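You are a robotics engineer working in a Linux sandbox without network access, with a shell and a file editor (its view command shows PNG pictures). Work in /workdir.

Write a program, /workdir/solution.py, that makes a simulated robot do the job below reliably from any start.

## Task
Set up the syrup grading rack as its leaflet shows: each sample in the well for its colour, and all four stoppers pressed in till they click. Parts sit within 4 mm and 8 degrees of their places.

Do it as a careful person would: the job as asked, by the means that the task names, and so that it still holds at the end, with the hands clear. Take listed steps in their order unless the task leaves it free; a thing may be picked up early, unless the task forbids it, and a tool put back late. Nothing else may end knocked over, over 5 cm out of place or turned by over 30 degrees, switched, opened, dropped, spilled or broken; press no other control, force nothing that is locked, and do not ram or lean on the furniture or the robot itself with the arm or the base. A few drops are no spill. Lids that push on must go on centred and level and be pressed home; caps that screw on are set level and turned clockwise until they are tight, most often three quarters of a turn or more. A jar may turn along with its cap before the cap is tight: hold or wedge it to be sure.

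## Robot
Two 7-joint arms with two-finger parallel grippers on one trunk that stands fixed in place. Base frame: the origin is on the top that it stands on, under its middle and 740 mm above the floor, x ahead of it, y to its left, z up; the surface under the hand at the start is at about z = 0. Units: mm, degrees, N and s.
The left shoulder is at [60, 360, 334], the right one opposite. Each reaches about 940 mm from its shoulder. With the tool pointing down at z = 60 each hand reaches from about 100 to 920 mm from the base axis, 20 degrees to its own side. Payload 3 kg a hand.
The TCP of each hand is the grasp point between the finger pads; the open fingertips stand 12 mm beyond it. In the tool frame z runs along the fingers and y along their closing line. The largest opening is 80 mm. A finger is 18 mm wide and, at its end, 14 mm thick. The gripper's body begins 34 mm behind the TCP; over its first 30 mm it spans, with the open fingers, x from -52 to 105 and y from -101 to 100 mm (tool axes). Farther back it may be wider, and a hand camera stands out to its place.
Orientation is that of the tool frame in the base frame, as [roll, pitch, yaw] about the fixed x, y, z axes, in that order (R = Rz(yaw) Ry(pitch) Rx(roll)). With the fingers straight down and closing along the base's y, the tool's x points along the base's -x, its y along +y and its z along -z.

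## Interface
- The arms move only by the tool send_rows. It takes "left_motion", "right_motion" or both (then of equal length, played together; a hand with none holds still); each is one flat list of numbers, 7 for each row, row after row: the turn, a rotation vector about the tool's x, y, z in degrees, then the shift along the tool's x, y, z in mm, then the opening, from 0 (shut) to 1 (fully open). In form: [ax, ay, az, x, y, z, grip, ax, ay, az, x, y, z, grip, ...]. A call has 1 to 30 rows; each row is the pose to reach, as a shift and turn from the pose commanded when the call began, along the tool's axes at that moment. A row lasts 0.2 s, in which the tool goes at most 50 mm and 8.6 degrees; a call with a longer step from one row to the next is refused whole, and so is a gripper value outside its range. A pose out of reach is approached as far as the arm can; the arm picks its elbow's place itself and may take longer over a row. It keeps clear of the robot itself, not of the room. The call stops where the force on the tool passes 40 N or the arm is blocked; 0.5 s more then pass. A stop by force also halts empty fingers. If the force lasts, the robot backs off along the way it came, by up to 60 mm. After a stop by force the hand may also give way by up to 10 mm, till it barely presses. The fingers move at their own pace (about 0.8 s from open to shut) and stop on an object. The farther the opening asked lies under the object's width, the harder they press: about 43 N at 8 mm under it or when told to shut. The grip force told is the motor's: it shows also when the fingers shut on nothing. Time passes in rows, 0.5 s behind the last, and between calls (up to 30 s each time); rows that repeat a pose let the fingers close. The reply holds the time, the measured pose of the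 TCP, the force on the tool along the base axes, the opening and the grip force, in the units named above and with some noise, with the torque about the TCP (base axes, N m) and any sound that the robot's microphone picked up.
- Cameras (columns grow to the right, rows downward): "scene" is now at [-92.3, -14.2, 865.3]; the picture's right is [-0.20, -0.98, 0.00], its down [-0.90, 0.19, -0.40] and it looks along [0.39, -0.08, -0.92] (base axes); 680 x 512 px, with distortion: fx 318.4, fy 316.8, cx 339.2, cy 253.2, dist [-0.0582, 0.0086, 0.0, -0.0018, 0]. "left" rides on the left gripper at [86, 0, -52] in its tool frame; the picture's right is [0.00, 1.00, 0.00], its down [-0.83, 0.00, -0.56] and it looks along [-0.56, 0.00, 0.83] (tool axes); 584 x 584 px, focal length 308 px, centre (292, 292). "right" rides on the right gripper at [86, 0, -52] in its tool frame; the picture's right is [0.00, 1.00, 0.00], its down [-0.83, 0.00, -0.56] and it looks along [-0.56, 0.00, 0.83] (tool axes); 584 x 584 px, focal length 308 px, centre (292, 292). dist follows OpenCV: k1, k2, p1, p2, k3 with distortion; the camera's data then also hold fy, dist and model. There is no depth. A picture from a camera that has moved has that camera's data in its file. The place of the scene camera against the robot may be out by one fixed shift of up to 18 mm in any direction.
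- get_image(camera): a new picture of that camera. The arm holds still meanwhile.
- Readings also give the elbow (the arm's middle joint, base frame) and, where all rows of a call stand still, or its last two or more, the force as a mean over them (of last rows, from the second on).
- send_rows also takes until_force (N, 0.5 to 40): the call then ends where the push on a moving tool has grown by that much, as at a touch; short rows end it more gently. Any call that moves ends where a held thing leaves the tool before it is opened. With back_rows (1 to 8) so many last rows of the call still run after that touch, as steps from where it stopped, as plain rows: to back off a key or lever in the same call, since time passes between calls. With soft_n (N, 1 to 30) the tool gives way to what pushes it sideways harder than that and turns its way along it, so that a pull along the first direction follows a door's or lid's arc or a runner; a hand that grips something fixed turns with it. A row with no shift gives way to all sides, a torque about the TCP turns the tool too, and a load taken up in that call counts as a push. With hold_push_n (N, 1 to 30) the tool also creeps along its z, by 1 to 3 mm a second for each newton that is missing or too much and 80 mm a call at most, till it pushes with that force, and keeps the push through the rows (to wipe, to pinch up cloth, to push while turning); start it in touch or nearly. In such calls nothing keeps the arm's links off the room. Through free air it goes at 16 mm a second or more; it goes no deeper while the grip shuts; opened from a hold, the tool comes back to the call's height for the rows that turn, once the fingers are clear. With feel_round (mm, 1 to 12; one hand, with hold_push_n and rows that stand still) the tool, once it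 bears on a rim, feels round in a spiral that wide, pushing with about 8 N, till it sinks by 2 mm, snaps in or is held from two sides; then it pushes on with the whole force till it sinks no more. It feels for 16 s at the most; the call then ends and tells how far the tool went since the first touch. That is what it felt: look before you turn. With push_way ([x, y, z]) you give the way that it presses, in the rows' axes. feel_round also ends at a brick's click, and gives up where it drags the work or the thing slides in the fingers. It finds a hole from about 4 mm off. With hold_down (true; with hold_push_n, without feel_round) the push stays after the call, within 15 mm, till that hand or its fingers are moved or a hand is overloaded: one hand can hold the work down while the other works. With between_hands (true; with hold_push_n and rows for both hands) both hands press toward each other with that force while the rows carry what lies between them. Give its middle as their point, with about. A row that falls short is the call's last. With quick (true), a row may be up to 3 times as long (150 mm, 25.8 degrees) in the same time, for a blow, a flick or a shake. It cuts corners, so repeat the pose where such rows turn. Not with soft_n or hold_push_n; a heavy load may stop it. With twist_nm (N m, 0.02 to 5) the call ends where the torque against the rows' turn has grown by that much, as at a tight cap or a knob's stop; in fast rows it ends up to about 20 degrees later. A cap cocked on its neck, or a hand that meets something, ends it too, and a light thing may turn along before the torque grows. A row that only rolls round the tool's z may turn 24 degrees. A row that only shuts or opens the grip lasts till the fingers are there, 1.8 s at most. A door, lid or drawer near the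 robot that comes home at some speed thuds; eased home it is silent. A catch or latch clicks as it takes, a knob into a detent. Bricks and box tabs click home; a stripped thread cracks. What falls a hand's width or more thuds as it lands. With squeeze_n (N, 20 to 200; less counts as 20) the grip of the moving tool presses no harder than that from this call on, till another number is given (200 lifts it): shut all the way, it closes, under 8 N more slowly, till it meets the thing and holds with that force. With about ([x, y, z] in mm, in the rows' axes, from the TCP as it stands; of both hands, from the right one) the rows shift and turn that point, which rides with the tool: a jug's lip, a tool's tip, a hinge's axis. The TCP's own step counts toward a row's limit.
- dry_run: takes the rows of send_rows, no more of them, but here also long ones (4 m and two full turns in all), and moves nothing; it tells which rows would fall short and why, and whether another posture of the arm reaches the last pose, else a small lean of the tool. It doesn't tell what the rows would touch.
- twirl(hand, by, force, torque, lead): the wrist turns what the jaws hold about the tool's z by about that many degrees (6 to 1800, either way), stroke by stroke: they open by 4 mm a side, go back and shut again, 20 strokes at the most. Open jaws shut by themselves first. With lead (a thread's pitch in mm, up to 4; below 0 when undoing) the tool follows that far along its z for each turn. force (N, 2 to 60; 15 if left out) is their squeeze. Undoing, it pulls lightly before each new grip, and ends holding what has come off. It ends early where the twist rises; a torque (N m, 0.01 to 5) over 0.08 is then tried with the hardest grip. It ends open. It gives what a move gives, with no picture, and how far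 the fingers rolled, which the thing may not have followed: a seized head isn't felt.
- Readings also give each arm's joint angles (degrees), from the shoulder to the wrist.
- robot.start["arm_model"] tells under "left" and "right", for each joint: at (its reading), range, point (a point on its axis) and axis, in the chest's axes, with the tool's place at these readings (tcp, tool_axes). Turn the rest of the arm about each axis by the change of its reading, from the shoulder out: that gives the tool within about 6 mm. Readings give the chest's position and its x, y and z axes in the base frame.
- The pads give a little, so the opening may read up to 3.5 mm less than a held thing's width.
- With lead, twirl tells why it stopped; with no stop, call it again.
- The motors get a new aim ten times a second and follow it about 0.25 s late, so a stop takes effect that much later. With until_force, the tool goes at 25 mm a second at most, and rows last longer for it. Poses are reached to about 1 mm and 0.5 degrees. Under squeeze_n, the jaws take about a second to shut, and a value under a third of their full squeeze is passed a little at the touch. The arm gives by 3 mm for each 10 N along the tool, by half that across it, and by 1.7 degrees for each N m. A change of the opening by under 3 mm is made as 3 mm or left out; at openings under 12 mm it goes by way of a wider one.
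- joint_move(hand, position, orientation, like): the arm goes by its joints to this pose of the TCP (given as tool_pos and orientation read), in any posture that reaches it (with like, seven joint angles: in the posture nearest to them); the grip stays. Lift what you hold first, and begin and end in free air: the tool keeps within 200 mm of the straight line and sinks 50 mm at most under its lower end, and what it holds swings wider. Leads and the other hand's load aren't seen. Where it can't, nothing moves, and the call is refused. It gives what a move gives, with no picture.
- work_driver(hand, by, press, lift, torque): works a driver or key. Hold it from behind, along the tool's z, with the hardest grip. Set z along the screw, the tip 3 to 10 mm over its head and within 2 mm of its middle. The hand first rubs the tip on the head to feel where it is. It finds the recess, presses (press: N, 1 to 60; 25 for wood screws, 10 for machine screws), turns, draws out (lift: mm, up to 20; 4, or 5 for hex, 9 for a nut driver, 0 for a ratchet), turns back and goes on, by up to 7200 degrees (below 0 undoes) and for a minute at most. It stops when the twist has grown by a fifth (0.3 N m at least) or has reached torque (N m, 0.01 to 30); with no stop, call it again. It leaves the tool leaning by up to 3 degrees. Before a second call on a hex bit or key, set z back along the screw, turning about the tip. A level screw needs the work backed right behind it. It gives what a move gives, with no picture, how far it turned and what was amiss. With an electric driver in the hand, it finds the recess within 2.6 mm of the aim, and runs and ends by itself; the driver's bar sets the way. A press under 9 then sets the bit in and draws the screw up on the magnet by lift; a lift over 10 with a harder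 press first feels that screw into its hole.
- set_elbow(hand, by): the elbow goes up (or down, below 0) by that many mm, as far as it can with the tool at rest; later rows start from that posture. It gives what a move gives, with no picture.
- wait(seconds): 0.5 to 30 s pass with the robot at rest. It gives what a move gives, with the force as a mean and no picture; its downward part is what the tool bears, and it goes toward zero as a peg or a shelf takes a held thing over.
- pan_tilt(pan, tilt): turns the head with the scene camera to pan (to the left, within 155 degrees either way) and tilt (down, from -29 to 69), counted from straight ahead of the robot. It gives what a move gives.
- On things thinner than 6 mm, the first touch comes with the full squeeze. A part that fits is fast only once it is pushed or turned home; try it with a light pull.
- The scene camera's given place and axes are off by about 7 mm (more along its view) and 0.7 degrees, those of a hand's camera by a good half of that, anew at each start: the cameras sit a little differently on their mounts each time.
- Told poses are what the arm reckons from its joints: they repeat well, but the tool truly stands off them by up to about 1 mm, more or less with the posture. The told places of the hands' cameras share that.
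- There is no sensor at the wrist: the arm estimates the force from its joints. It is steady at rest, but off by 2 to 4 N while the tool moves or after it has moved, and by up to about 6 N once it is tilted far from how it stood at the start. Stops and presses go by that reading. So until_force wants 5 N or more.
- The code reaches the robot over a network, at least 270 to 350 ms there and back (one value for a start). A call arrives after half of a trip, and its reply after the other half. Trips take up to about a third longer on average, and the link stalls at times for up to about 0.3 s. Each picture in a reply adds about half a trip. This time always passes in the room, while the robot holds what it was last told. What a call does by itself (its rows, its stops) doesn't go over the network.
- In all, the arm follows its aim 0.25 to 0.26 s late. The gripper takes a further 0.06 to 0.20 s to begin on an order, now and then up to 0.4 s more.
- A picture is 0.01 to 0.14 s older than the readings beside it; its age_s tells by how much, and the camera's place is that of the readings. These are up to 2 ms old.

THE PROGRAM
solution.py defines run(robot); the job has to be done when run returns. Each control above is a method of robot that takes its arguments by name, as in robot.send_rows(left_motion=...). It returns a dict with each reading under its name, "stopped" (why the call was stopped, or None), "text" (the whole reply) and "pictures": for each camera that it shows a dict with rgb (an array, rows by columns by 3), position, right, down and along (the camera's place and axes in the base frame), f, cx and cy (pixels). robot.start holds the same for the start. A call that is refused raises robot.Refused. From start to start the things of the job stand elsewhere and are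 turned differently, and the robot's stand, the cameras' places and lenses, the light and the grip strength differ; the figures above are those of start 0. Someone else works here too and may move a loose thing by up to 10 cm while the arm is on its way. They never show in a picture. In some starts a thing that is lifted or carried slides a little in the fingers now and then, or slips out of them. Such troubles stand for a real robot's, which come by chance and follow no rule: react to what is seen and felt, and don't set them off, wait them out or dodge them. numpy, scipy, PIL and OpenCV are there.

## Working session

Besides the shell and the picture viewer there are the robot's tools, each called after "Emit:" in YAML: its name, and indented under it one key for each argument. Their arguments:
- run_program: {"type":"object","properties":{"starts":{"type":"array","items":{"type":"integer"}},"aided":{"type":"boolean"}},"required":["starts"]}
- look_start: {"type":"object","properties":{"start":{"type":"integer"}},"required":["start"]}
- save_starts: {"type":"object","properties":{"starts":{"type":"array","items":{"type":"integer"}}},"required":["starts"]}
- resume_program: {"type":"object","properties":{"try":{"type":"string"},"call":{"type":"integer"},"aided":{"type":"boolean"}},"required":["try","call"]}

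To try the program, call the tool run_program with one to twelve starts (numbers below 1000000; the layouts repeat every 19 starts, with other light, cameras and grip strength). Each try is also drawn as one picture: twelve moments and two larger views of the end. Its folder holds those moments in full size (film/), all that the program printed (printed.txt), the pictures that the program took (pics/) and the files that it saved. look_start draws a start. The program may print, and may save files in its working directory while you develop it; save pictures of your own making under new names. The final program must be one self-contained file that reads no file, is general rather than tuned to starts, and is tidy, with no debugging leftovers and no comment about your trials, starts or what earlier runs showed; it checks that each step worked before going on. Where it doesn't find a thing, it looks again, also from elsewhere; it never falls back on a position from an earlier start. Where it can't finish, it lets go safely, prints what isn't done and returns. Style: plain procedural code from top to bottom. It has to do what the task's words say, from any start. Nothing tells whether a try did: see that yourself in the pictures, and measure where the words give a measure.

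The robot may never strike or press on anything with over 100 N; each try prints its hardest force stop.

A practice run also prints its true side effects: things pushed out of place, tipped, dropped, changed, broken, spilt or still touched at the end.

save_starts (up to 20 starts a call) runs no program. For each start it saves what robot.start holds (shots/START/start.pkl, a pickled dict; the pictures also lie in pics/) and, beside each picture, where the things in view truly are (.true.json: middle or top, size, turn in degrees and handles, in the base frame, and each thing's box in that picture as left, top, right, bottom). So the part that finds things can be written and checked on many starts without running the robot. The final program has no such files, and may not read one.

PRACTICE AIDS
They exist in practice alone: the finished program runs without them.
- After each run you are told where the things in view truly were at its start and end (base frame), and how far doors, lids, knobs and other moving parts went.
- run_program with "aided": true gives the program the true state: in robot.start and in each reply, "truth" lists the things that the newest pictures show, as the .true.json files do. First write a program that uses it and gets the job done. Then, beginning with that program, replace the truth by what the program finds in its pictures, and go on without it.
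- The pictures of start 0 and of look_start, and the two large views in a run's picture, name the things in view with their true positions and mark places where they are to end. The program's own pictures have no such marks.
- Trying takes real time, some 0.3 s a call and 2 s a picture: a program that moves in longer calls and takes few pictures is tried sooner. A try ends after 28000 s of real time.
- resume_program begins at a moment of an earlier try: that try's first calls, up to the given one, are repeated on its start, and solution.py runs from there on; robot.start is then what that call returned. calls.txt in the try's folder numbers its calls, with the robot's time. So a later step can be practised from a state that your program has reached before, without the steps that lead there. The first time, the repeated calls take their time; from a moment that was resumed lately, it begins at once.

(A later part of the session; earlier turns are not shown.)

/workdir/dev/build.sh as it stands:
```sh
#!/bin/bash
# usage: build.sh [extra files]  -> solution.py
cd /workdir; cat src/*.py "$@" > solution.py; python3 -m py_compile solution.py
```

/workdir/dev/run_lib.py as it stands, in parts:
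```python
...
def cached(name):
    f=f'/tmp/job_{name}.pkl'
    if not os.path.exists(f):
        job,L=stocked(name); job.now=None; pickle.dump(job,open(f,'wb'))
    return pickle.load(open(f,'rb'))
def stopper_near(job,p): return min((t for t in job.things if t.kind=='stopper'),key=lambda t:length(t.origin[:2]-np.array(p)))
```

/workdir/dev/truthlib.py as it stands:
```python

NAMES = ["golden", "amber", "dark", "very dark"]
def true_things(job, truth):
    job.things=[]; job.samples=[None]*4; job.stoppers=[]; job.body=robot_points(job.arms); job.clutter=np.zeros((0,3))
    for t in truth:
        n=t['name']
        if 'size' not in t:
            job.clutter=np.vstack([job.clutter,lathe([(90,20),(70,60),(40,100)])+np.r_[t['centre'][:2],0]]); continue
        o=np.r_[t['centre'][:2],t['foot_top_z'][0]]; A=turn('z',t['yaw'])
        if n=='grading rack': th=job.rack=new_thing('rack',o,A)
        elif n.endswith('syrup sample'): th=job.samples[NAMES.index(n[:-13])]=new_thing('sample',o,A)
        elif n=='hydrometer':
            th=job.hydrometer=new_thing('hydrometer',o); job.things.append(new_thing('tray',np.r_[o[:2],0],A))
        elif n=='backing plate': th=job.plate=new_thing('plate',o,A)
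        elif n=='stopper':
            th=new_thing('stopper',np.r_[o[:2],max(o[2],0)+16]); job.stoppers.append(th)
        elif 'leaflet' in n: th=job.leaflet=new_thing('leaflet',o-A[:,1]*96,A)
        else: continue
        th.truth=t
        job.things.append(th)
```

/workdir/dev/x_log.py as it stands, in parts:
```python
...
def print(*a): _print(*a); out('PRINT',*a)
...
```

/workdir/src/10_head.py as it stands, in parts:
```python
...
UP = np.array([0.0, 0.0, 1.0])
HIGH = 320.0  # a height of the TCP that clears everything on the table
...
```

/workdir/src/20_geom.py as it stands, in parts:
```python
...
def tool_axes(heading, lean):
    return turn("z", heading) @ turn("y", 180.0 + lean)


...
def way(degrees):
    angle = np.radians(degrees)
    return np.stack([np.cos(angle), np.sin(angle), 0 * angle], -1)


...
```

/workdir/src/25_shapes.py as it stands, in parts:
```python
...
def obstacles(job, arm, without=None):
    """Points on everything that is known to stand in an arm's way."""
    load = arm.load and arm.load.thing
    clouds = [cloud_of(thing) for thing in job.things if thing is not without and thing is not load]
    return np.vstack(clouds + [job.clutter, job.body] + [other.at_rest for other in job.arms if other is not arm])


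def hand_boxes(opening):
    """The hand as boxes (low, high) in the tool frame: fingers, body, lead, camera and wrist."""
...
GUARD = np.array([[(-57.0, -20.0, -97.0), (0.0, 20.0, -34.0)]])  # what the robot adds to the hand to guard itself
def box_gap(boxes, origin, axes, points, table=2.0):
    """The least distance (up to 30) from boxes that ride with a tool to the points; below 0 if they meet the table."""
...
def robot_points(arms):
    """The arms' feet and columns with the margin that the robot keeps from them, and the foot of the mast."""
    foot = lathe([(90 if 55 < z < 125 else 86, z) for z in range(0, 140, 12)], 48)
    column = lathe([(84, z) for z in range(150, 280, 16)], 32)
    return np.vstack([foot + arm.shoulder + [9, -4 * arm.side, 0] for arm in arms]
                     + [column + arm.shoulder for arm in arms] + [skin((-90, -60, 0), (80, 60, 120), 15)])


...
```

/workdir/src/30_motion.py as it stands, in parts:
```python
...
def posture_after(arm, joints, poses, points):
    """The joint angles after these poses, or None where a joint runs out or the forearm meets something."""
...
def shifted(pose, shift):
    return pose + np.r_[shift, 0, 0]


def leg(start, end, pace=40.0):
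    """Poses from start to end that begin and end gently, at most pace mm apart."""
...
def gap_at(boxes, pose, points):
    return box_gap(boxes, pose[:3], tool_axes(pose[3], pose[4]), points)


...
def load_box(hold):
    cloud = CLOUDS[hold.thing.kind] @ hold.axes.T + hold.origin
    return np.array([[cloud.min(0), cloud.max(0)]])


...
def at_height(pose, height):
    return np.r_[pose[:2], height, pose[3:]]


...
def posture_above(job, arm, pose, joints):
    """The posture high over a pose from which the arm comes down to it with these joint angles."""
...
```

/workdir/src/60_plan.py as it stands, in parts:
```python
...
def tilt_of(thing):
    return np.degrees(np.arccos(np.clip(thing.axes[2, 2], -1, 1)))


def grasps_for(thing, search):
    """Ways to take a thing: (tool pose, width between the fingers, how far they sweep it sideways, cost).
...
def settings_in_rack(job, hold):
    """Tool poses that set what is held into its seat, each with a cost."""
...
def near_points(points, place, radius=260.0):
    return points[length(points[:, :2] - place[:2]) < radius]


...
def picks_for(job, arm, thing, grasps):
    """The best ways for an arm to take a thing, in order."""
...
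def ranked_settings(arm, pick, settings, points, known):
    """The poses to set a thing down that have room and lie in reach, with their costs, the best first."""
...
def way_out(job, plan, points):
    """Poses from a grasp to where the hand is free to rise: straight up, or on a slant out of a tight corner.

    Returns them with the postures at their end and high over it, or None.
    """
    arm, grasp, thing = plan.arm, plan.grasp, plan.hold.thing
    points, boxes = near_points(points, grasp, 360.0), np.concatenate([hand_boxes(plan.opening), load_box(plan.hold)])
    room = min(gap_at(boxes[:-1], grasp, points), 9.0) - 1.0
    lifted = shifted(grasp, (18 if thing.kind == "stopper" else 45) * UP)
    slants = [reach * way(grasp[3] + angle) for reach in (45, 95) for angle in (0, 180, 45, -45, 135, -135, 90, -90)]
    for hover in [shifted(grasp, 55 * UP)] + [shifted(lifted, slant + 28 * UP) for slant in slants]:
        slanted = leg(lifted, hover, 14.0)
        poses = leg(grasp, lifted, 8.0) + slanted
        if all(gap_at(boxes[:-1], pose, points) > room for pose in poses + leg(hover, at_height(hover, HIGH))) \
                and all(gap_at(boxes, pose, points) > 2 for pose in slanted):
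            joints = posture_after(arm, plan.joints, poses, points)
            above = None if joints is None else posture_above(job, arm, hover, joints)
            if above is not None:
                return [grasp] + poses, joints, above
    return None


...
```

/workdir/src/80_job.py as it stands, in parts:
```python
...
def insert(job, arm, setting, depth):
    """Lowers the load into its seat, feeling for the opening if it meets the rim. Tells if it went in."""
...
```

```bash
cd /workdir; cat dev/x_log.py dev/run_lib.py dev/tr.sh dev/lib.py; cat /tmp/a.py; ls runs
```

```text
import pickle, time, traceback
np.set_printoptions(precision=1, suppress=True, linewidth=170)
LOG=[]; OUT=[]; STACK=[]; JOB=[]; TRUTH=[]
_print=print
def out(*a): OUT.append(f"{JOB[0].now['time'] if JOB else 0:6.1f} "+'  '*len(STACK)+' '.join(str(x) for x in a))
def print(*a): _print(*a); out('PRINT',*a)
def remember(tr):
    for t in tr:
        for k in [k for k,o in enumerate(TRUTH) if o['name']==t['name'] and (t['name']!='stopper' or length(np.subtract(o['centre'],t['centre']))<10)][::-1]: TRUTH.pop(k)
        TRUTH.append(t)
def vs(th):
    c=[t for t in TRUTH if {'sample':'syrup sample','tray':'stopper tray'}.get(th.kind,th.kind) in t['name'] and ('tray' in t['name'])==(th.kind=='tray')]
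    m=th.origin+th.axes@{'sample':[0,0,36.5],'stopper':[0,0,-5],'hydrometer':[0,0,65.5],'plate':[0,0,45],'rack':[0,0,20],'leaflet':[0,96,133],'tray':[0,-3,15]}[th.kind]
    s=f"{th.kind[:4]}{th.well} {th.origin} t{tilt_of(th):.0f} s{getattr(th,'score',0):.2f}{' H' if th.home else ' R' if th.in_rack else ''}"
    if not c: return s
    t=min(c,key=lambda t:length(t['centre']-m))
    return s+f" err{m-t['centre']} t{t['tilt']} {t['name'][:6]}"
def look(job,arm):
    r=job.robot.get_image(camera=arm.hand); tr=r.get('truth',[]); remember(tr)
    LOG.append(dict(tag='survey' if 'survey' in STACK else 'calib' if 'get_bearings' in STACK else (STACK[-1],),cam=arm.hand,pic=r['pictures'][arm.hand],truth=tr,now={k:v for k,v in job.now.items() if k not in('pictures','truth','text')}))
    out('look',len(LOG)-1)
    return view_of(r['pictures'][arm.hand], arm, *tool_now(job, arm), width_now(job, arm))
def state(job,arm):
    n=job.now; extra=[l for l in n['text'].split('\n') if not l.startswith(('left_','right_','time','chest','head')) and 'allow a turn' not in l]
    return f"{pose_now(job,arm)} F{n[arm.hand+'_ft_force']} M{n[arm.hand+'_moment']} w{n[arm.hand+'_grip_width']} "+' '.join(extra).replace('the force on the tool changed by as much as was asked; the commanded pose now lies on the row\'s line, as far along as the tool got','F')[:220]
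def show_plan(p): return None if p is None else f"{p.arm.hand} {p.search} {p.settings_for.__name__[9:]} c{p.cost:.0f} g{p.grasp} o{p.opening} a{p.aside} s{p.setting}"
def traced(name,after=None):
    f=globals()[name]
    def g(*a,**k):
        if a and hasattr(a[0],'robot') and not JOB: JOB.append(a[0])
        STACK.append(name)
        try: r=f(*a,**k)
        except Setback as e:
            if not hasattr(e,'told'): e.told=1; out('SETBACK in',name,e)
            raise
        finally: STACK.pop()
        if after: out(name,after(r,*a))
        return r
    globals()[name]=g
for n in ('survey','get_bearings','close_looks','put_in_rack','put_down','press_stopper','let_go','check_neighbours'): traced(n)
traced('take_stock',lambda r,job,v:str(r)+''.join('\n          '+vs(t) for t in job.things if not t.home)+f'\n          bare {job.bare} clutter {len(job.clutter)}')
traced('plan_for',lambda r,job,t:vs(t)+' '+show_plan(r))
traced('prepare',lambda r,*a:show_plan(r))
traced('relocate',lambda r,job,t,v:vs(t))
traced('take',lambda r,job,p:state(job,p.arm))
traced('look_at_load',lambda r,job,arm:vs(arm.load.thing))
traced('fit_rack',lambda r,*a:vs(r))
traced('setting_near',lambda r,*a:r)
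traced('lower',lambda r,job,arm,*a:state(job,arm))
traced('feel_round',lambda r,job,arm,*a:state(job,arm))
traced('check_seat',lambda r,job,t,v:f'{r} '+vs(t))
traced('calibrate',lambda r,arm,*a:f'{r} {arm.mount}')
class Wrap:
    def __init__(s,r): s.r=r; s.start=r.start; s.Refused=r.Refused; s.n=0
    def __getattr__(s,k):
        f=getattr(s.r,k)
        def g(**a):
            s.n+=1
            try: r=f(**a)
            except s.Refused as e: out('REFUSED',k,str(e)[:150]); raise
            t=r['text']
            if k=='dry_run' and 'fall short' in t: out('DRY',t[:420].replace('\n',' ').replace('hand would fall short','').split('degrees')[0])
            if k=='send_rows' and 'until_force' not in a and 'hold_push_n' not in a and (r['stopped'] or 'heard' in t or 'short' in t): out('SEND',' '.join(l for l in t.split('\n') if not l.startswith(('left_','right_','time','chest','head')) and 'allow a turn' not in l)[:200])
            if k=='send_rows' and STACK[-1:]==['take'] and 'until_force' in a and (r['stopped'] or 'short' in t): out('TAKESTOP',r['stopped'],t[-200:])
            return r
        return g
SNAP={}
_do_step=do_step
def do_step(job,*a,**k):
    r=job.robot; job.robot=None; now=job.now; job.now={k:v for k,v in now.items() if k not in('pictures','truth')}
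    SNAP[r.n]=pickle.dumps(job); job.robot=r; job.now=now; out('STEP',a[:2],'call',r.n)
    return _do_step(job,*a,**k)
_run=run
def run(robot):
    remember(robot.start.get('truth',[]))
    try: _run(Wrap(robot))
    except Exception: print(traceback.format_exc()[-700:])
    finally:
        pickle.dump(SNAP,open('snap.pkl','wb')); pickle.dump((robot.start,LOG),open('log.pkl','wb')); pickle.dump([a.mount for a in JOB[0].arms],open('mounts.pkl','wb')); open('out.txt','w').write('\n'.join(OUT)+'\n')
from lib import *
def load_run(name):
    st,L=pickle.load(open(f'/workdir/runs/{name}/log.pkl','rb'))
    arms=[new_arm(st,h) for h in HANDS]
    job=Record(now=st,arms=arms,failures=[],things=[],body=robot_points(arms),hues=HUES.copy(),clutter=np.zeros((0,3)),bare=[],doubted=[],clicked=False)
    for a,m in zip(job.arms,pickle.load(open(f'/workdir/runs/{name}/mounts.pkl','rb'))): a.mount=m
    for e in L:
        a=job.arms[HANDS.index(e['cam'])]; n=e['now']
        e['view']=view_of(e['pic'],a,np.array(n[a.hand+'_tool_pos']),turn('xyz',n[a.hand+'_orientation']),n[a.hand+'_grip_width'])
    return job,L
def raw(e,size=584):
    im=np.asarray(e['pic']['rgb']).copy()
    return cv2.resize(im,(size,size),interpolation=cv2.INTER_AREA)
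def stocked(name,idx=range(8)):
    """job after the first stock-taking, with the samples put into the rack"""
    job,L=load_run(name)
    views=[L[i]['view'] for i in idx]
    job.rack=thing_of([t for e in L[:8] for t in named(e['truth'],'grading rack')][0]); job.things=[job.rack]
    take_stock(job,views)
    for t in job.things:
        if t.kind=='sample': t.origin,t.axes=seat_of(job,'sample',t.well),job.rack.axes; t.home=t.in_rack=t.pressed=True
    return job,L
def show_plan(p): return None if p is None else f"{p.arm.hand} {p.search} {p.settings_for.__name__[9:]} c{p.cost:.0f} g{p.grasp} o{p.opening} a{p.aside} s{p.setting} j{p.joints.round()}"
def cached(name):
    f=f'/tmp/job_{name}.pkl'
    if not os.path.exists(f):
        job,L=stocked(name); job.now=None; pickle.dump(job,open(f,'wb'))
    return pickle.load(open(f,'rb'))
def stopper_near(job,p): return min((t for t in job.things if t.kind=='stopper'),key=lambda t:length(t.origin[:2]-np.array(p)))
#!/bin/bash
# usage: tr.sh run from to [width]   compact trace between sim times
awk -v a=$2 -v b=$3 '/^ *[0-9]+\.[0-9] /{t=$1+0} t>=a && t<=b' /workdir/runs/$1/out.txt | grep -v 'check_seat True.* H \|bare \[\|tray0\|leaf0\|   rack0\|fit_rack\|setting_near\|PRINT' | sed 's/stopped in row [0-9]* ([a-z]* hand)//; s/  */ /g; s/\[ /[/g; s/\. /  /g;s/  */ /g' | awk '/look [0-9]+$/{printf "#%s ", $3; next} {print}' | cut -c1-${4:-210}
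import sys,glob,pickle,json,time,os
sys.path.insert(0,'/workdir/dev')
from sheet import *
for f in sorted(glob.glob('/workdir/src/*.py'))+['/workdir/dev/truthlib.py']: exec(compile(open(f).read(),f,'exec'))
np.set_printoptions(precision=1,suppress=True,linewidth=170)
def start_truth(s):
    d={}
    for c in ['scene','left','right']:
        for t in json.load(open(f'/workdir/shots/{s}/pics/000_{c}.true.json'))['things']: d[(t['name'],tuple(t['centre']))]=t
    return list(d.values())
def offline_job(s):
    st=pickle.load(open(f'/workdir/shots/{s}/start.pkl','rb'))
    job=Record(now=st,arms=[new_arm(st,h) for h in HANDS],failures=[])
    true_things(job,start_truth(s)); return job
LOGS={0:'011_start0',1:'010_start1',7:'010_start7',19:'014_start19',31:'014_start31',35:'014_start35',20:'014_start20',26:'014_start26',24:'014_start24',5:'007_start5',13:'007_start13',16:'007_start16'}
for d in sorted(glob.glob('/workdir/runs/*/log.pkl')):
    n=d.split('/')[-2]
    if int(n[:3])>14: LOGS[int(n.split('start')[1])]=n
def load(s):
    st,L=pickle.load(open(f'/workdir/runs/{LOGS[s]}/log.pkl','rb'))
    job=Record(now=st,arms=[new_arm(st,h) for h in HANDS],failures=[],things=[])
    f=f'/workdir/dev/mounts/{s}.npy'
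    if os.path.exists(f):
        m=np.load(f)
        for a,x in zip(job.arms,m): a.mount=x[4:]; a.rack=x[:4]
    for e in L:
        if e['cam']!='scene':
            a=job.arms[HANDS.index(e['cam'])]; n=e['now']
            e['view']=view_of(e['pic'],a,np.array(n[a.hand+'_tool_pos']),turn('xyz',n[a.hand+'_orientation']),n[a.hand+'_grip_width'])
    T=[]
    for e in L:
        if e['tag'] in('scene','survey','calib'):
            for t in e['truth']:
                if not any(o['name']==t['name'] and (t['name']!='stopper' or length(np.subtract(o['centre'],t['centre']))<10) for o in T): T.append(t)
    return job,L,T
def named(T,n): return [t for t in T if n in t['name']]
def crop(e,centre,half_mm,size=600,pts=(),cols=((255,0,0),(0,255,0),(0,0,255),(255,0,255))):
    v=e['view']; c=project(v,np.array(centre,float)); h=half_mm*v.focal/((np.array(centre)-v.eye)@v.axes[:,2]); k=size/(2*h)
    M=np.array([[k,0,-k*(c[0]-h)],[0,k,-k*(c[1]-h)]]); z=cv2.warpAffine(np.asarray(e['pic']['rgb']),M,(size,size),flags=cv2.INTER_CUBIC)
    for P,col in zip(pts,cols):
        q=(P if P.shape[1]==2 else project(v,P[:,:3]))
        for p in q@M[:,:2].T+M[:,2]:
            if np.abs(p).max()<5000: cv2.circle(z,(int(round(p[0])),int(round(p[1]))),1+(size>400),col,-1)
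    return z
def tags(L,*k): return [e for e in L if tuple(e['tag'][:len(k)])==k]
def thing_of(t):
    n=t['name']; o=np.r_[t['centre'][:2],t['foot_top_z'][0]]
    k='sample' if 'syrup sample' in n else {'stopper':'stopper','hydrometer':'hydrometer','backing plate':'plate','grading rack':'rack'}[n]
    return new_thing(k,o+16.5*UP*(k=='stopper'),turn('z',t['yaw']))
def overlay(e,th,half,size=380):
    v=e['view']; m=moved_marks(marks_of(v,th),th.axes,th.origin)
    return crop(e,np.vstack(parts_of(th)).mean(0),half,size,[m],[(0,255,0)])
import sys; sys.path.insert(0,'/workdir/dev')
from run_lib import *
job=cached('017_start45'); job.body=robot_points(job.arms)
job.things=[t for t in job.things if t is not stopper_near(job,(333,-412))]
for p in ((299,-467),(245,-514),(163,-480)):
  th=stopper_near(job,p); th.well=1; t=time.time()
  pl=plan_for(job,th); print(show_plan(pl),pl.out[-1],round(time.time()-t))
for name,p in (('017_start38',(174,-360)),('017_start54',(155,-410)),('017_start43',(172,-286))):
  job=cached(name); job.body=robot_points(job.arms); th=stopper_near(job,p); th.well=3; t=time.time()
  job.things=[x for x in job.things if x.kind!='stopper' or x is th]
  try: pl=plan_for(job,th); print(name,show_plan(pl),pl.out[-1],round(time.time()-t))
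  except Setback as e: print(e)
002_start13
003_start14
004_start7
005_start15
006_start2
007_start13
007_start16
007_start5
008_start18
009_start18
010_start0
010_start1
010_start7
011_start0
012_start9
013_start9
014_start19
014_start20
014_start24
014_start26
014_start31
014_start35
015_start10
015_start11
015_start14
015_start15
015_start17
015_start18
015_start2
015_start3
015_start4
015_start6
015_start8
015_start9
016_start21
016_start22
017_start38
017_start43
017_start45
017_start51
017_start52
017_start54
018_start38
019_start38
020_start38
021_start38
```

```bash
cd /workdir; export OMP_NUM_THREADS=1; cat > /tmp/b.py <<'E'
import sys; sys.path.insert(0,'/workdir/dev')
from run_lib import *
job=cached('017_start38'); job.body=robot_points(job.arms); th=stopper_near(job,(174,-360)); th.well=3
print(th.origin,tilt_of(th))
for t in job.things: print(t.kind,t.origin,round(tilt_of(t)))
job.things=[x for x in job.things if x.kind!='stopper' or x is th]
arm=job.arms[1]; print(arm.shoulder)
for search in ('coarse','fine','sweep'):
  g=grasps_for(th,search)
  for arm in job.arms:
    P=picks_for(job,arm,th,g)
    print(search,arm.hand,len(g),len(P),[(p.grasp,round(p.cost),p.opening) for p in P[:3]])
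arm=job.arms[1]
pose=np.array([181,-363,31,-20,54.])
ax=tool_axes(*pose[3:])
print(box_gap(GUARD,pose[:3],ax,job.body,-np.inf),gap_at(hand_boxes(41),pose,job.body),gap_at(hand_boxes(41),pose,obstacles(job,arm,th)))
for b in hand_boxes(41): print(b.ravel(), gap_at(b[None],pose,job.body))
E
python3 /tmp/b.py; grep -n "snap\|174\.\|DRY" runs/017_start38/out.txt | head -30; cat runs/02[01]_start38/printed.txt | head -60; cat dev/x_probe.py
```

```text
[ 174.2 -361.4   16.6] 4.979777054841859e-05
rack [356.3 -76.   -0. ] 0
leaflet [ 496.9 -175.8    0. ] 0
plate [ 414.7 -369.2    6.8] 0
sample [334.7  27.4  16. ] 0
sample [339.7 -27.3  16. ] 0
sample [ 349.8 -136.9   16. ] 0
sample [344.8 -82.1  16. ] 0
hydrometer [ 349.7 -365.7    5.6] 0
stopper [ 199.7 -293.3   17.1] 0
stopper [ 174.2 -361.4   16.6] 0
stopper [ 231.2 -211.2   16.4] 0
stopper [ 296.4 -416.9   23.4] 0
tray [ 349.7 -365.7    0. ] 0
[  59.9 -360.     0. ]
coarse left 432 0 []
coarse right 432 0 []
fine left 4608 2 [(array([ 181. , -358.9,   28.8,   20. ,   54. ]), 60, 41.0), (array([ 180.8, -358.3,   28.8,   25. ,   54. ]), 60, 41.0)]
fine right 4608 7 [(array([ 181. , -358.9,   28.8,   20. ,   54. ]), 64, 41.0), (array([ 180.5, -365. ,   28.8,  -30. ,   54. ]), 64, 41.0), (array([ 181. , -363.9,   28.8,  -20. ,   54. ]), 64, 41.0)]
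sweep left 4080 1 [(array([ 191.7, -377.8,   26.1,   30. ,   50. ]), 86, 80.0)]
sweep right 4080 2 [(array([ 191.7, -344.9,   26.1,  -30. ,   50. ]), 73, 80.0), (array([ 191.7, -377.8,   26.1,   30. ,   50. ]), 92, 80.0)]
30.0 7.850600480073946 4.369573417680835
[-9.5 20.5 -6.   9.5 35.5 12. ] 20.922135882101625
[ -9.5 -35.5  -6.    9.5 -20.5  12. ] 7.850600480073946
[-10.   22.5 -18.   10.   41.5  -6. ] 30.0
[-10.  -41.5 -18.   10.  -22.5  -6. ] 21.4773447573265
[-11.   26.5 -34.   11.   47.5 -18. ] 30.0
[-11.  -47.5 -34.   11.  -26.5 -18. ] 27.609472942408118
[ -23. -102.  -60.   23.  102.  -34.] 30.0
[ -32. -102. -150.   32.  102.  -60.] 30.0
[-53. -17. -97. -23.  17. -48.] 30.0
[  23.   -9. -106.   80.    9.  -70.] 30.0
[ 70. -17. -97. 110.  17. -48.] 7.865825302084438
[ -46.  -46. -260.   46.   46. -100.] 30.0
28:          stop0 [ 174.2 -361.4   16.6] t0 s0.74 err[ 0.2 -1.4 -0.4] t0 stoppe
98: 300.6     lower [335.7  25.3 114.4  20.4   0. ] F[1.7, -1.1, 0.4] M[0.15, 0.24, 0.03] w0.0 heard: snap stopped in row 17 (left hand): F
112: 339.7   lower [340.2 -28.1 101.2 -24.4  -0.6] F[1.2, -0.4, 1.5] M[0.2, 0.11, -0.15] w21.8 heard: snap stopped in row 11 (left hand): F
116: 351.5   DRY 25 left hand would fall short: row 4, 5, 6, 7, 8 (row 4: the arm would meet the robot's body; short by 84.0 mm and 0.0 degrees; another posture of the arm reaches the last pose)
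117: 351.5   plan_for stop2 [ 199.7 -293.3   17.1] t0 s0.78 err[ 0.7 -1.3  0.1] t0 stoppe left coarse in_rack c27 g[ 201.2 -293.3   25.3 -180.   -12. ] o41.0 a0 s[ 346.6  -82.1  103.7 -174.7  -12. ]
121: 364.2 prepare left fine in_rack c26 g[ 201.2 -291.6   24.4 -185.    -9. ] o41.0 a0 s[ 346.6  -82.1  103.3 -174.7   -9. ]
144:          stop0 [ 174.2 -361.5   16.9] t0 s0.74 err[ 0.2 -1.5 -0.1] t0 stoppe
148: 408.3   plan_for stop2 [ 174.2 -361.5   16.9] t0 s0.74 err[ 0.2 -1.5 -0.1] t0 stoppe left fine in_rack c80 g[ 180.8 -359.1   29.4   20.    51. ] o41.0 a0 s[352.2 -82.1 107.9   5.3  51. ]
149: 432.9   DRY 27 left hand would fall short: row 3, 4, 5, 6, 7, 8, 9 (row 3: the arm would meet the robot's body; short by 48.0 mm and 0.0 degrees; another posture of the arm reaches the last pose)
150: 432.9   plan_for stop2 [ 174.2 -361.5   16.9] t0 s0.74 err[ 0.2 -1.5 -0.1] t0 stoppe right fine in_rack c91 g[ 181.1 -364.    29.2  -20.    54. ] o41.0 a0 s[351.9 -85.8 107.7 -24.7  54. ]
153: 457.8   relocate stop2 [ 174.1 -360.4   18.8] t0 s0.74 err[ 0.1 -0.4  1.8] t0 stoppe
154: 457.8   DRY 6 right hand would fall short: row 3, 4, 5, 6 (row 3: the arm would meet the robot's body; short by 13.0 mm and 1.0 degrees; no clear posture reaches the last pose from here; it does with the tool turned by [-8.0, 4.0, 12.0] degrees about the base axes)
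155: 457.8   plan_for stop2 [ 174.1 -360.4   18.8] t0 s0.74 err[ 0.1 -0.4  1.8] t0 stoppe right fine in_rack c85 g[ 180.7 -357.4   31.    25.    54. ] o41.0 a0 s[351.9 -85.8 107.7 -24.7  54. ]
156: 473.6   DRY 27 right hand would fall short: row 3, 4, 5, 6, 7, 8, 9 (row 3: the arm would meet the robot's body; short by 50.0 mm and 0.0 degrees; another posture of the arm reaches the last pose)
157: 473.6   plan_for stop2 [ 174.1 -360.4   18.8] t0 s0.74 err[ 0.1 -0.4  1.8] t0 stoppe left fine in_rack c101 g[ 179.7 -355.8   31.    40.    54. ] o32.0 a0 s[351.9 -85.8 107.7 -24.7  54. ]
158: 491.4   DRY 27 left hand would fall short: row 3, 4, 5, 6, 7, 8, 9 (row 3: the arm would meet the robot's body; short by 56.0 mm and 0.0 degrees; another posture of the arm reaches the last pose)
159: 491.4   plan_for stop2 [ 174.1 -360.4   18.8] t0 s0.74 err[ 0.1 -0.4  1.8] t0 stoppe right fine in_rack c119 g[ 179.9 -355.6   27.8   40.    57. ] o32.0 a0 s[349.6 -88.9 104.5 -54.7  57. ]
160: 510.3   DRY 30 right hand would fall short: row 3, 4, 5, 6, 7, 8, 9 (row 3: the arm would meet the robot's body; short by 58.0 mm and 0.0 degrees; another posture of the arm reaches the last pose)
161: 510.3   plan_for stop2 [ 174.1 -360.4   18.8] t0 s0.74 err[ 0.1 -0.4  1.8] t0 stoppe right fine in_rack c120 g[ 179.9 -365.3   30.8  -40.    57. ] o41.0 a0 s[349.6 -88.9 107.5 -54.7  57. ]
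162: 531.9   DRY 27 right hand would fall short: row 3, 4, 5, 6, 7, 8, 9 (row 3: the arm would meet the robot's body; short by 56.0 mm and 0.0 degrees; another posture of the arm reaches the last pose)
163: 531.9   plan_for stop2 [ 174.1 -360.4   18.8] t0 s0.74 err[ 0.1 -0.4  1.8] t0 stoppe left fine in_rack c143 g[ 180.7 -357.4   31.    25.    54. ] o41.0 a0 s[351.9 -85.8 107.7 -24.7  54. ]
164: 559.8   DRY 27 left hand would fall short: row 3, 4, 5, 6, 7, 8, 9 (row 3: the arm would meet the robot's body; short by 50.0 mm and 0.0 degrees; another posture of the arm reaches the last pose)
165: 559.8   plan_for stop2 [ 174.1 -360.4   18.8] t0 s0.74 err[ 0.1 -0.4  1.8] t0 stoppe left sweep on_table c102 g[ 184.4 -381.5   28.4 -165.   -30. ] o80.0 a23 s[ 187.7  -33.    34.  -240.   -24. ]
166: 588.6   DRY 30 left hand would fall short: row 3, 4, 5, 6, 7, 8, 9 (row 3: the arm would meet the robot's body; short by 50.0 mm and 0.0 degrees; another posture of the arm reaches the last pose)
167: 588.6   plan_for stop2 [ 174.1 -360.4   18.8] t0 s0.74 err[ 0.1 -0.4  1.8] t0 stoppe left fine in_rack c169 g[ 179.9 -355.6   27.8   40.    57. ] o32.0 a0 s[349.6 -88.9 104.5 -54.7  57. ]
168: 615.8   DRY 30 left hand would fall short: row 3, 4, 5, 6, 7, 8, 9 (row 3: the arm would meet the robot's body; short by 58.0 mm and 0.0 degrees; another posture of the arm reaches the last pose)
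169: 615.8   plan_for stop2 [ 174.1 -360.4   18.8] t0 s0.74 err[ 0.1 -0.4  1.8] t0 stoppe right fine in_rack c171 g[ 181.  -362.9   31.   -20.    54. ] o41.0 a0 s[351.9 -85.8 107.7 -24.7  54. ]
172: 649.5   relocate stop2 [ 174.2 -360.4   18.6] t0 s0.74 err[ 0.2 -0.4  1.6] t0 stoppe
180: 673.4   lower [353.7 -85.4 102.6 -24.5  54.3] F[-1.9, -3.0, 17.2] M[-0.22, -0.03, -0.05] w21.4 heard: snap
256: 870.7   lower [ 351.4 -132.8  100.9   65.3   43.2] F[0.0, -1.0, 0.9] M[-0.14, -0.13, 0.18] w21.8 heard: snap stopped in row 8 (right hand): F
[ 200.3 -292.7   80.2 -180.2  -11.9] [([199.0, -292.0, 12.0], 0), ([174.0, -360.0, 12.0], 0)]
[ 201.4 -291.6   65.1 -184.8   -9. ] [([202.0, -224.0, 12.0], 180), ([174.0, -360.0, 12.0], 0)]
[ 201.2 -291.8   55.5 -184.7   -9. ] [([202.0, -224.0, 12.0], 180), ([174.0, -360.0, 12.0], 0)]
[ 201.  -291.    44.7 -185.2   -9. ] [([202.0, -224.0, 12.0], 180), ([174.0, -360.0, 12.0], 0)]
[ 201.  -292.1   37.6 -185.2   -9. ] [([202.0, -224.0, 12.0], 180), ([174.0, -360.0, 12.0], 0)]
[ 201.2 -291.8   30.7 -184.7   -9. ] [([202.0, -224.0, 12.0], 180), ([174.0, -360.0, 12.0], 0)]
[ 201.2 -291.4   24.1 -185.2   -8.9] [([202.0, -224.0, 12.0], 180), ([174.0, -360.0, 12.0], 0)]
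192

def run(robot):
    import pickle,re
    st,_=pickle.load(open('/workdir/runs/017_start38/log.pkl','rb'))
    arms = [new_arm(st, h) for h in HANDS]
    job = Record(robot=robot, now=robot.wait(seconds=0.5), arms=arms, clicked=False); arm=arms[0]; arm.opening=41; arm.heading=-185
    job.body=robot_points(arms); job.things=[]; job.clutter=np.zeros((0,3))
    rise(job,arm,HIGH); park(job,arm); arm=arms[1]; arm.opening=41
    rng=np.random.default_rng(1); D=[]
    for phi in (-45,0,45):
      for h0 in (0,75,-75,180):
        top=headings_for(arm,np.r_[arm.shoulder+330*way(phi)+200*UP,phi+h0,20 if h0!=180 else -20])
        j=natural_joints(arm,top); 
        if j is None: continue
        swing(job,arm,posture_above(job,arm,top,j)); go_straight(job,arm,top)
        n=0
        for k in range(300):
            h=top[3]+rng.uniform(-40,40); lean=rng.uniform(25,58) if h0!=180 else rng.uniform(-30,-20); z=rng.choice([22,30,30,45,60,80,110]); ph=phi+rng.uniform(-20,20)
            a=np.r_[arm.shoulder+300*way(ph)+z*UP,h,lean]; b=np.r_[arm.shoulder+70*way(ph)+z*UP,h,lean]
            path=list(np.linspace(top,a,4)[1:])+list(np.linspace(a,b,24)[1:])
            arm.opening=rng.choice([32,41,41,80])
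            t=robot.dry_run(**rows_for(job,arm,path))['text']
            m=re.search(r'\(row (\d+): (.*?); short by ([\d.]+) mm',t)
            if m: D.append((path[int(m[1])-1],ph,float(m[3]),m[2],arm.opening,int(m[1])))
            n+=1
            if n>=16: break
    pickle.dump((arms,D),open('probe.pkl','wb')); print(len(D))
```

```bash
cd /workdir; export OMP_NUM_THREADS=1; cat > /tmp/b.py <<'E'
import sys; sys.path.insert(0,'/workdir/dev')
from run_lib import *
job=cached('017_start38'); job.body=robot_points(job.arms); th=stopper_near(job,(174,-360)); th.well=3
job.things=[x for x in job.things if x.kind!='stopper' or x is th]
g=grasps_for(th,'fine')
for arm in job.arms:
    P=picks_for(job,arm,th,g); pts=obstacles(job,arm,th)
    for p in P:
        R=ranked_settings(arm,p,settings_in_rack(job,p.hold),pts,{})
        print(arm.hand,p.grasp,p.opening,round(p.cost),len(R),[(round(c),s) for c,s in R[:1]], way_out(job,p,pts) is not None, round(gap_at(hand_boxes(p.opening),p.grasp,pts),1))
        print('    ',[round(gap_at(hand_boxes(p.opening),shifted(p.grasp,z*UP),pts)) for z in range(0,300,15)])
        print('    ',[round(gap_at(hand_boxes(p.opening),shifted(p.grasp,z*UP),job.body)) for z in range(0,300,15)])
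E
python3 /tmp/b.py
```

```text
left [ 181.  -358.9   28.8   20.    54. ] 41.0 60 10 [(31, array([ 355.8, -132.7,  107.7,   35.3,   54. ]))] False 2.2
     [2, 5, 0, 1, 3, 3, 0, 4, 10, 10, 16, 16, 17, 17, 17, 18, 18, 17, 25, 30]
     [6, 5, 0, 1, 3, 3, 0, 4, 10, 10, 16, 16, 17, 17, 17, 18, 18, 17, 25, 30]
left [ 180.8 -358.3   28.8   25.    54. ] 41.0 60 10 [(31, array([ 355.8, -132.7,  107.7,   35.3,   54. ]))] False 2.2
     [2, 3, -2, -1, 0, 1, -2, 2, 9, 9, 14, 14, 14, 14, 15, 15, 15, 15, 23, 30]
     [4, 3, -2, -1, 0, 1, -2, 2, 9, 9, 14, 14, 14, 14, 15, 15, 15, 15, 23, 30]
right [ 181.  -358.9   28.8   20.    54. ] 41.0 64 10 [(31, array([ 355.8, -132.7,  107.7,   35.3,   54. ]))] False 2.2
     [2, 5, 0, 1, 3, 3, 0, 4, 10, 10, 16, 16, 17, 17, 17, 18, 18, 17, 25, 30]
     [6, 5, 0, 1, 3, 3, 0, 4, 10, 10, 16, 16, 17, 17, 17, 18, 18, 17, 25, 30]
right [ 180.5 -365.    28.8  -30.    54. ] 41.0 64 10 [(31, array([ 356.5, -139.9,  107.7,  -24.7,   54. ]))] False 2.2
     [2, 2, 0, 1, 1, 1, 0, 2, 9, 9, 12, 13, 13, 13, 14, 14, 14, 14, 22, 30]
     [4, 3, 0, 1, 1, 1, 0, 2, 9, 9, 12, 13, 13, 13, 14, 14, 14, 14, 22, 30]
right [ 181.  -363.9   28.8  -20.    54. ] 41.0 64 10 [(31, array([ 356.5, -139.9,  107.7,  -24.7,   54. ]))] False 2.2
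     [2, 7, 3, 4, 6, 5, 3, 7, 11, 11, 17, 17, 17, 18, 18, 18, 18, 18, 26, 30]
     [7, 8, 3, 4, 6, 5, 3, 7, 11, 11, 17, 17, 17, 18, 18, 18, 18, 18, 26, 30]
right [ 180.8 -358.3   28.8   25.    54. ] 41.0 64 10 [(31, array([ 355.8, -132.7,  107.7,   35.3,   54. ]))] False 2.2
     [2, 3, -2, -1, 0, 1, -2, 2, 9, 9, 14, 14, 14, 14, 15, 15, 15, 15, 23, 30]
     [4, 3, -2, -1, 0, 1, -2, 2, 9, 9, 14, 14, 14, 14, 15, 15, 15, 15, 23, 30]
right [ 180.8 -364.5   28.8  -25.    54. ] 41.0 64 10 [(31, array([ 356.5, -139.9,  107.7,  -24.7,   54. ]))] False 2.2
     [2, 5, 0, 1, 3, 3, 0, 5, 10, 10, 15, 15, 15, 16, 16, 16, 16, 16, 24, 30]
     [6, 5, 0, 1, 3, 3, 0, 5, 10, 10, 15, 15, 15, 16, 16, 16, 16, 16, 24, 30]
right [ 180.8 -363.8   29.   -20.    51. ] 41.0 72 10 [(29, array([ 356.2, -139.8,  107.9,  -24.7,   51. ]))] False 1.7
     [2, 7, 3, 3, 5, 5, 3, 5, 5, 4, 13, 17, 17, 18, 18, 18, 18, 18, 26, 30]
     [2, 7, 3, 3, 5, 5, 3, 5, 5, 4, 13, 17, 17, 18, 18, 18, 18, 18, 26, 30]
right [ 179.8 -366.1   28.8  -40.    54. ] 41.0 73 10 [(31, array([ 356.5, -139.9,  107.7,  -24.7,   54. ]))] False 1.7
     [2, 2, -3, -3, -1, 0, -3, 0, 6, 6, 7, 8, 8, 9, 9, 10, 10, 9, 17, 27]
     [2, 2, -3, -3, -1, 0, -3, 0, 6, 6, 7, 8, 8, 9, 9, 10, 10, 9, 17, 27]
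```

```bash
cd /workdir; export OMP_NUM_THREADS=1; cat >> /tmp/b.py <<'E'
print('---')
arm=job.arms[1]; p=[p for p in picks_for(job,arm,th,g) if abs(p.grasp[3]+20)<1][0]; pts=near_points(obstacles(job,arm,th),p.grasp,360)
boxes=np.concatenate([hand_boxes(p.opening), load_box(p.hold)]); grasp=p.grasp; lifted=shifted(grasp,18*UP)
print([round(gap_at(b[None],grasp,pts),1) for b in boxes])
slants = [reach * way(grasp[3] + angle) for reach in (45, 95) for angle in (0, 180, 45, -45, 135, -135, 90, -90)]
for hover in [shifted(grasp, 55 * UP)] + [shifted(lifted, slant + 28 * UP) for slant in slants]:
    slanted = leg(lifted, hover, 14.0); poses = leg(grasp, lifted, 8.0) + slanted
    j=posture_after(arm,p.joints,poses,pts)
    print(hover,round(min(gap_at(boxes[:-1], pose, pts) for pose in poses),1),round(min(gap_at(boxes[:-1], pose, pts) for pose in leg(hover, at_height(hover, HIGH))),1), round(min(gap_at(boxes, pose, pts) for pose in slanted),1), j is not None, j is not None and posture_above(job,arm,hover,j) is not None)
E
python3 /tmp/b.py | sed -n '/---/,$p'
```

```text
---
[np.float64(21.0), np.float64(8.7), np.float64(30.0), np.float64(21.6), np.float64(30.0), np.float64(28.7), np.float64(18.2), np.float64(14.6), np.float64(2.2), np.float64(30.0), np.float64(6.8), np.float64(6.6), -1.0]
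[ 181.  -363.9   83.8  -20.    54. ] 2.9 4.2 -1.0 True True
[ 223.3 -379.3   74.8  -20.    54. ] -17.7 -5.3 -17.7 True True
[ 138.7 -348.5   74.8  -20.    54. ] -11.2 -11.2 -11.2 False False
[ 221.8 -344.8   74.8  -20.    54. ] -22.7 -11.5 -22.7 True True
[ 200.  -404.6   74.8  -20.    54. ] -10.3 2.5 -10.3 True True
[ 162.  -323.1   74.8  -20.    54. ] -6.9 -4.2 -9.3 False False
[ 140.2 -382.9   74.8  -20.    54. ] -13.4 -10.2 -13.4 False False
[ 196.4 -321.6   74.8  -20.    54. ] -13.6 7.2 -13.6 True True
[ 165.6 -406.1   74.8  -20.    54. ] 4.4 3.4 -5.2 True True
[ 270.3 -396.4   74.8  -20.    54. ] -31.8 -21.4 -31.8 True True
[  91.8 -331.4   74.8  -20.    54. ] -28.6 -23.2 -28.6 False False
[ 267.1 -323.7   74.8  -20.    54. ] -34.3 -18.3 -34.3 True True
[ 221.2 -450.    74.8  -20.    54. ] -13.0 17.8 -13.0 True True
[ 140.9 -277.8   74.8  -20.    54. ] -12.2 -11.8 -12.2 False False
[  94.9 -404.    74.8  -20.    54. ] -16.6 -13.0 -16.6 False False
[ 213.5 -274.6   74.8  -20.    54. ] -19.1 7.2 -19.1 True True
[ 148.5 -453.1   74.8  -20.    54. ] 3.4 7.2 -1.1 True True
```

```bash
cd /workdir; export OMP_NUM_THREADS=1; python3 - <<'E'
import re
f='src/60_plan.py'; s=open(f).read()
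old=s[s.index("    for hover in [shifted(grasp, 55 * UP)] + [shifted(lifted"):s.index("            joints = posture_after(arm, plan.joints, poses, points)")]
new='''    for slant in [np.zeros(3)] + slants:
        hover = shifted(lifted, slant + 28 * UP) if slant.any() else shifted(grasp, 55 * UP)
        slanted = leg(lifted, hover, 14.0)
        poses = leg(grasp, lifted, 8.0) + slanted
        if all(gap_at(boxes[:-1], pose, points) > room for pose in poses + leg(hover, at_height(hover, HIGH))) \\
                and all(gap_at(boxes, pose, points) > 2 for pose in slanted * bool(slant.any())):
'''
s=s.replace(old,new); open(f,'w').write(s)
E
python3 /tmp/a.py
```

```text
right coarse in_rack c56 g[ 296.3 -468.1   34.2   30.   -28. ] o41.0 a0 s[ 260.7 -121.5  108.1  195.1  -28. ] j[ -54.   10.   25.  167.  117.   22. -175.] [ 343.8 -550.4   80.2   30.   -28. ] 4
right coarse in_rack c38 g[ 244.9 -512.1   29.3   75.    12. ] o41.0 a0 s[ 257.9 -121.   103.7   75.1   12. ] j[ -15.   14.  -32.  164. -120.    3.   -1.] [ 292.4 -594.4   75.3   75.    12. ] 3
right coarse in_rack c57 g[ 165.7 -483.5   25.5  -60.    44. ] o41.0 a0 s[ 262.2 -123.6  105.2  -14.9   44. ] j[-53.  14.   0. 165.   7.  44.   0.] [ 165.7 -483.5   80.5  -60.    44. ] 2
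017_start38 right fine in_rack c95 g[ 181.  -363.9   28.8  -20.    54. ] o41.0 a0 s[ 356.5 -139.9  107.7  -24.7   54. ] j[-10.  18.  -1. 166.  10.  51.  -1.] [ 181.  -363.9   83.8  -20.    54. ] 9
017_start54 right fine in_rack c79 g[ 160.3 -415.2   25.5  -35.    54. ] o41.0 a0 s[ 270.4 -168.8  104.7  -22.8   54. ] j[-31.  18.  -0. 166.   4.  49.  -0.] [ 160.3 -415.2   80.5  -35.    54. ] 8
017_start43 left coarse in_rack c38 g[ 176.  -285.8   25.6 -180.   -28. ] o41.0 a0 s[ 256.7    8.2  105.1 -180.7  -28. ] j[  64.   50.   12.   92.   23.   50. -124.] [ 176.  -285.8   80.6 -180.   -28. ] 1
```

```bash
cd /workdir; dev/build.sh dev/x_log.py
```

```text
(no output)
```

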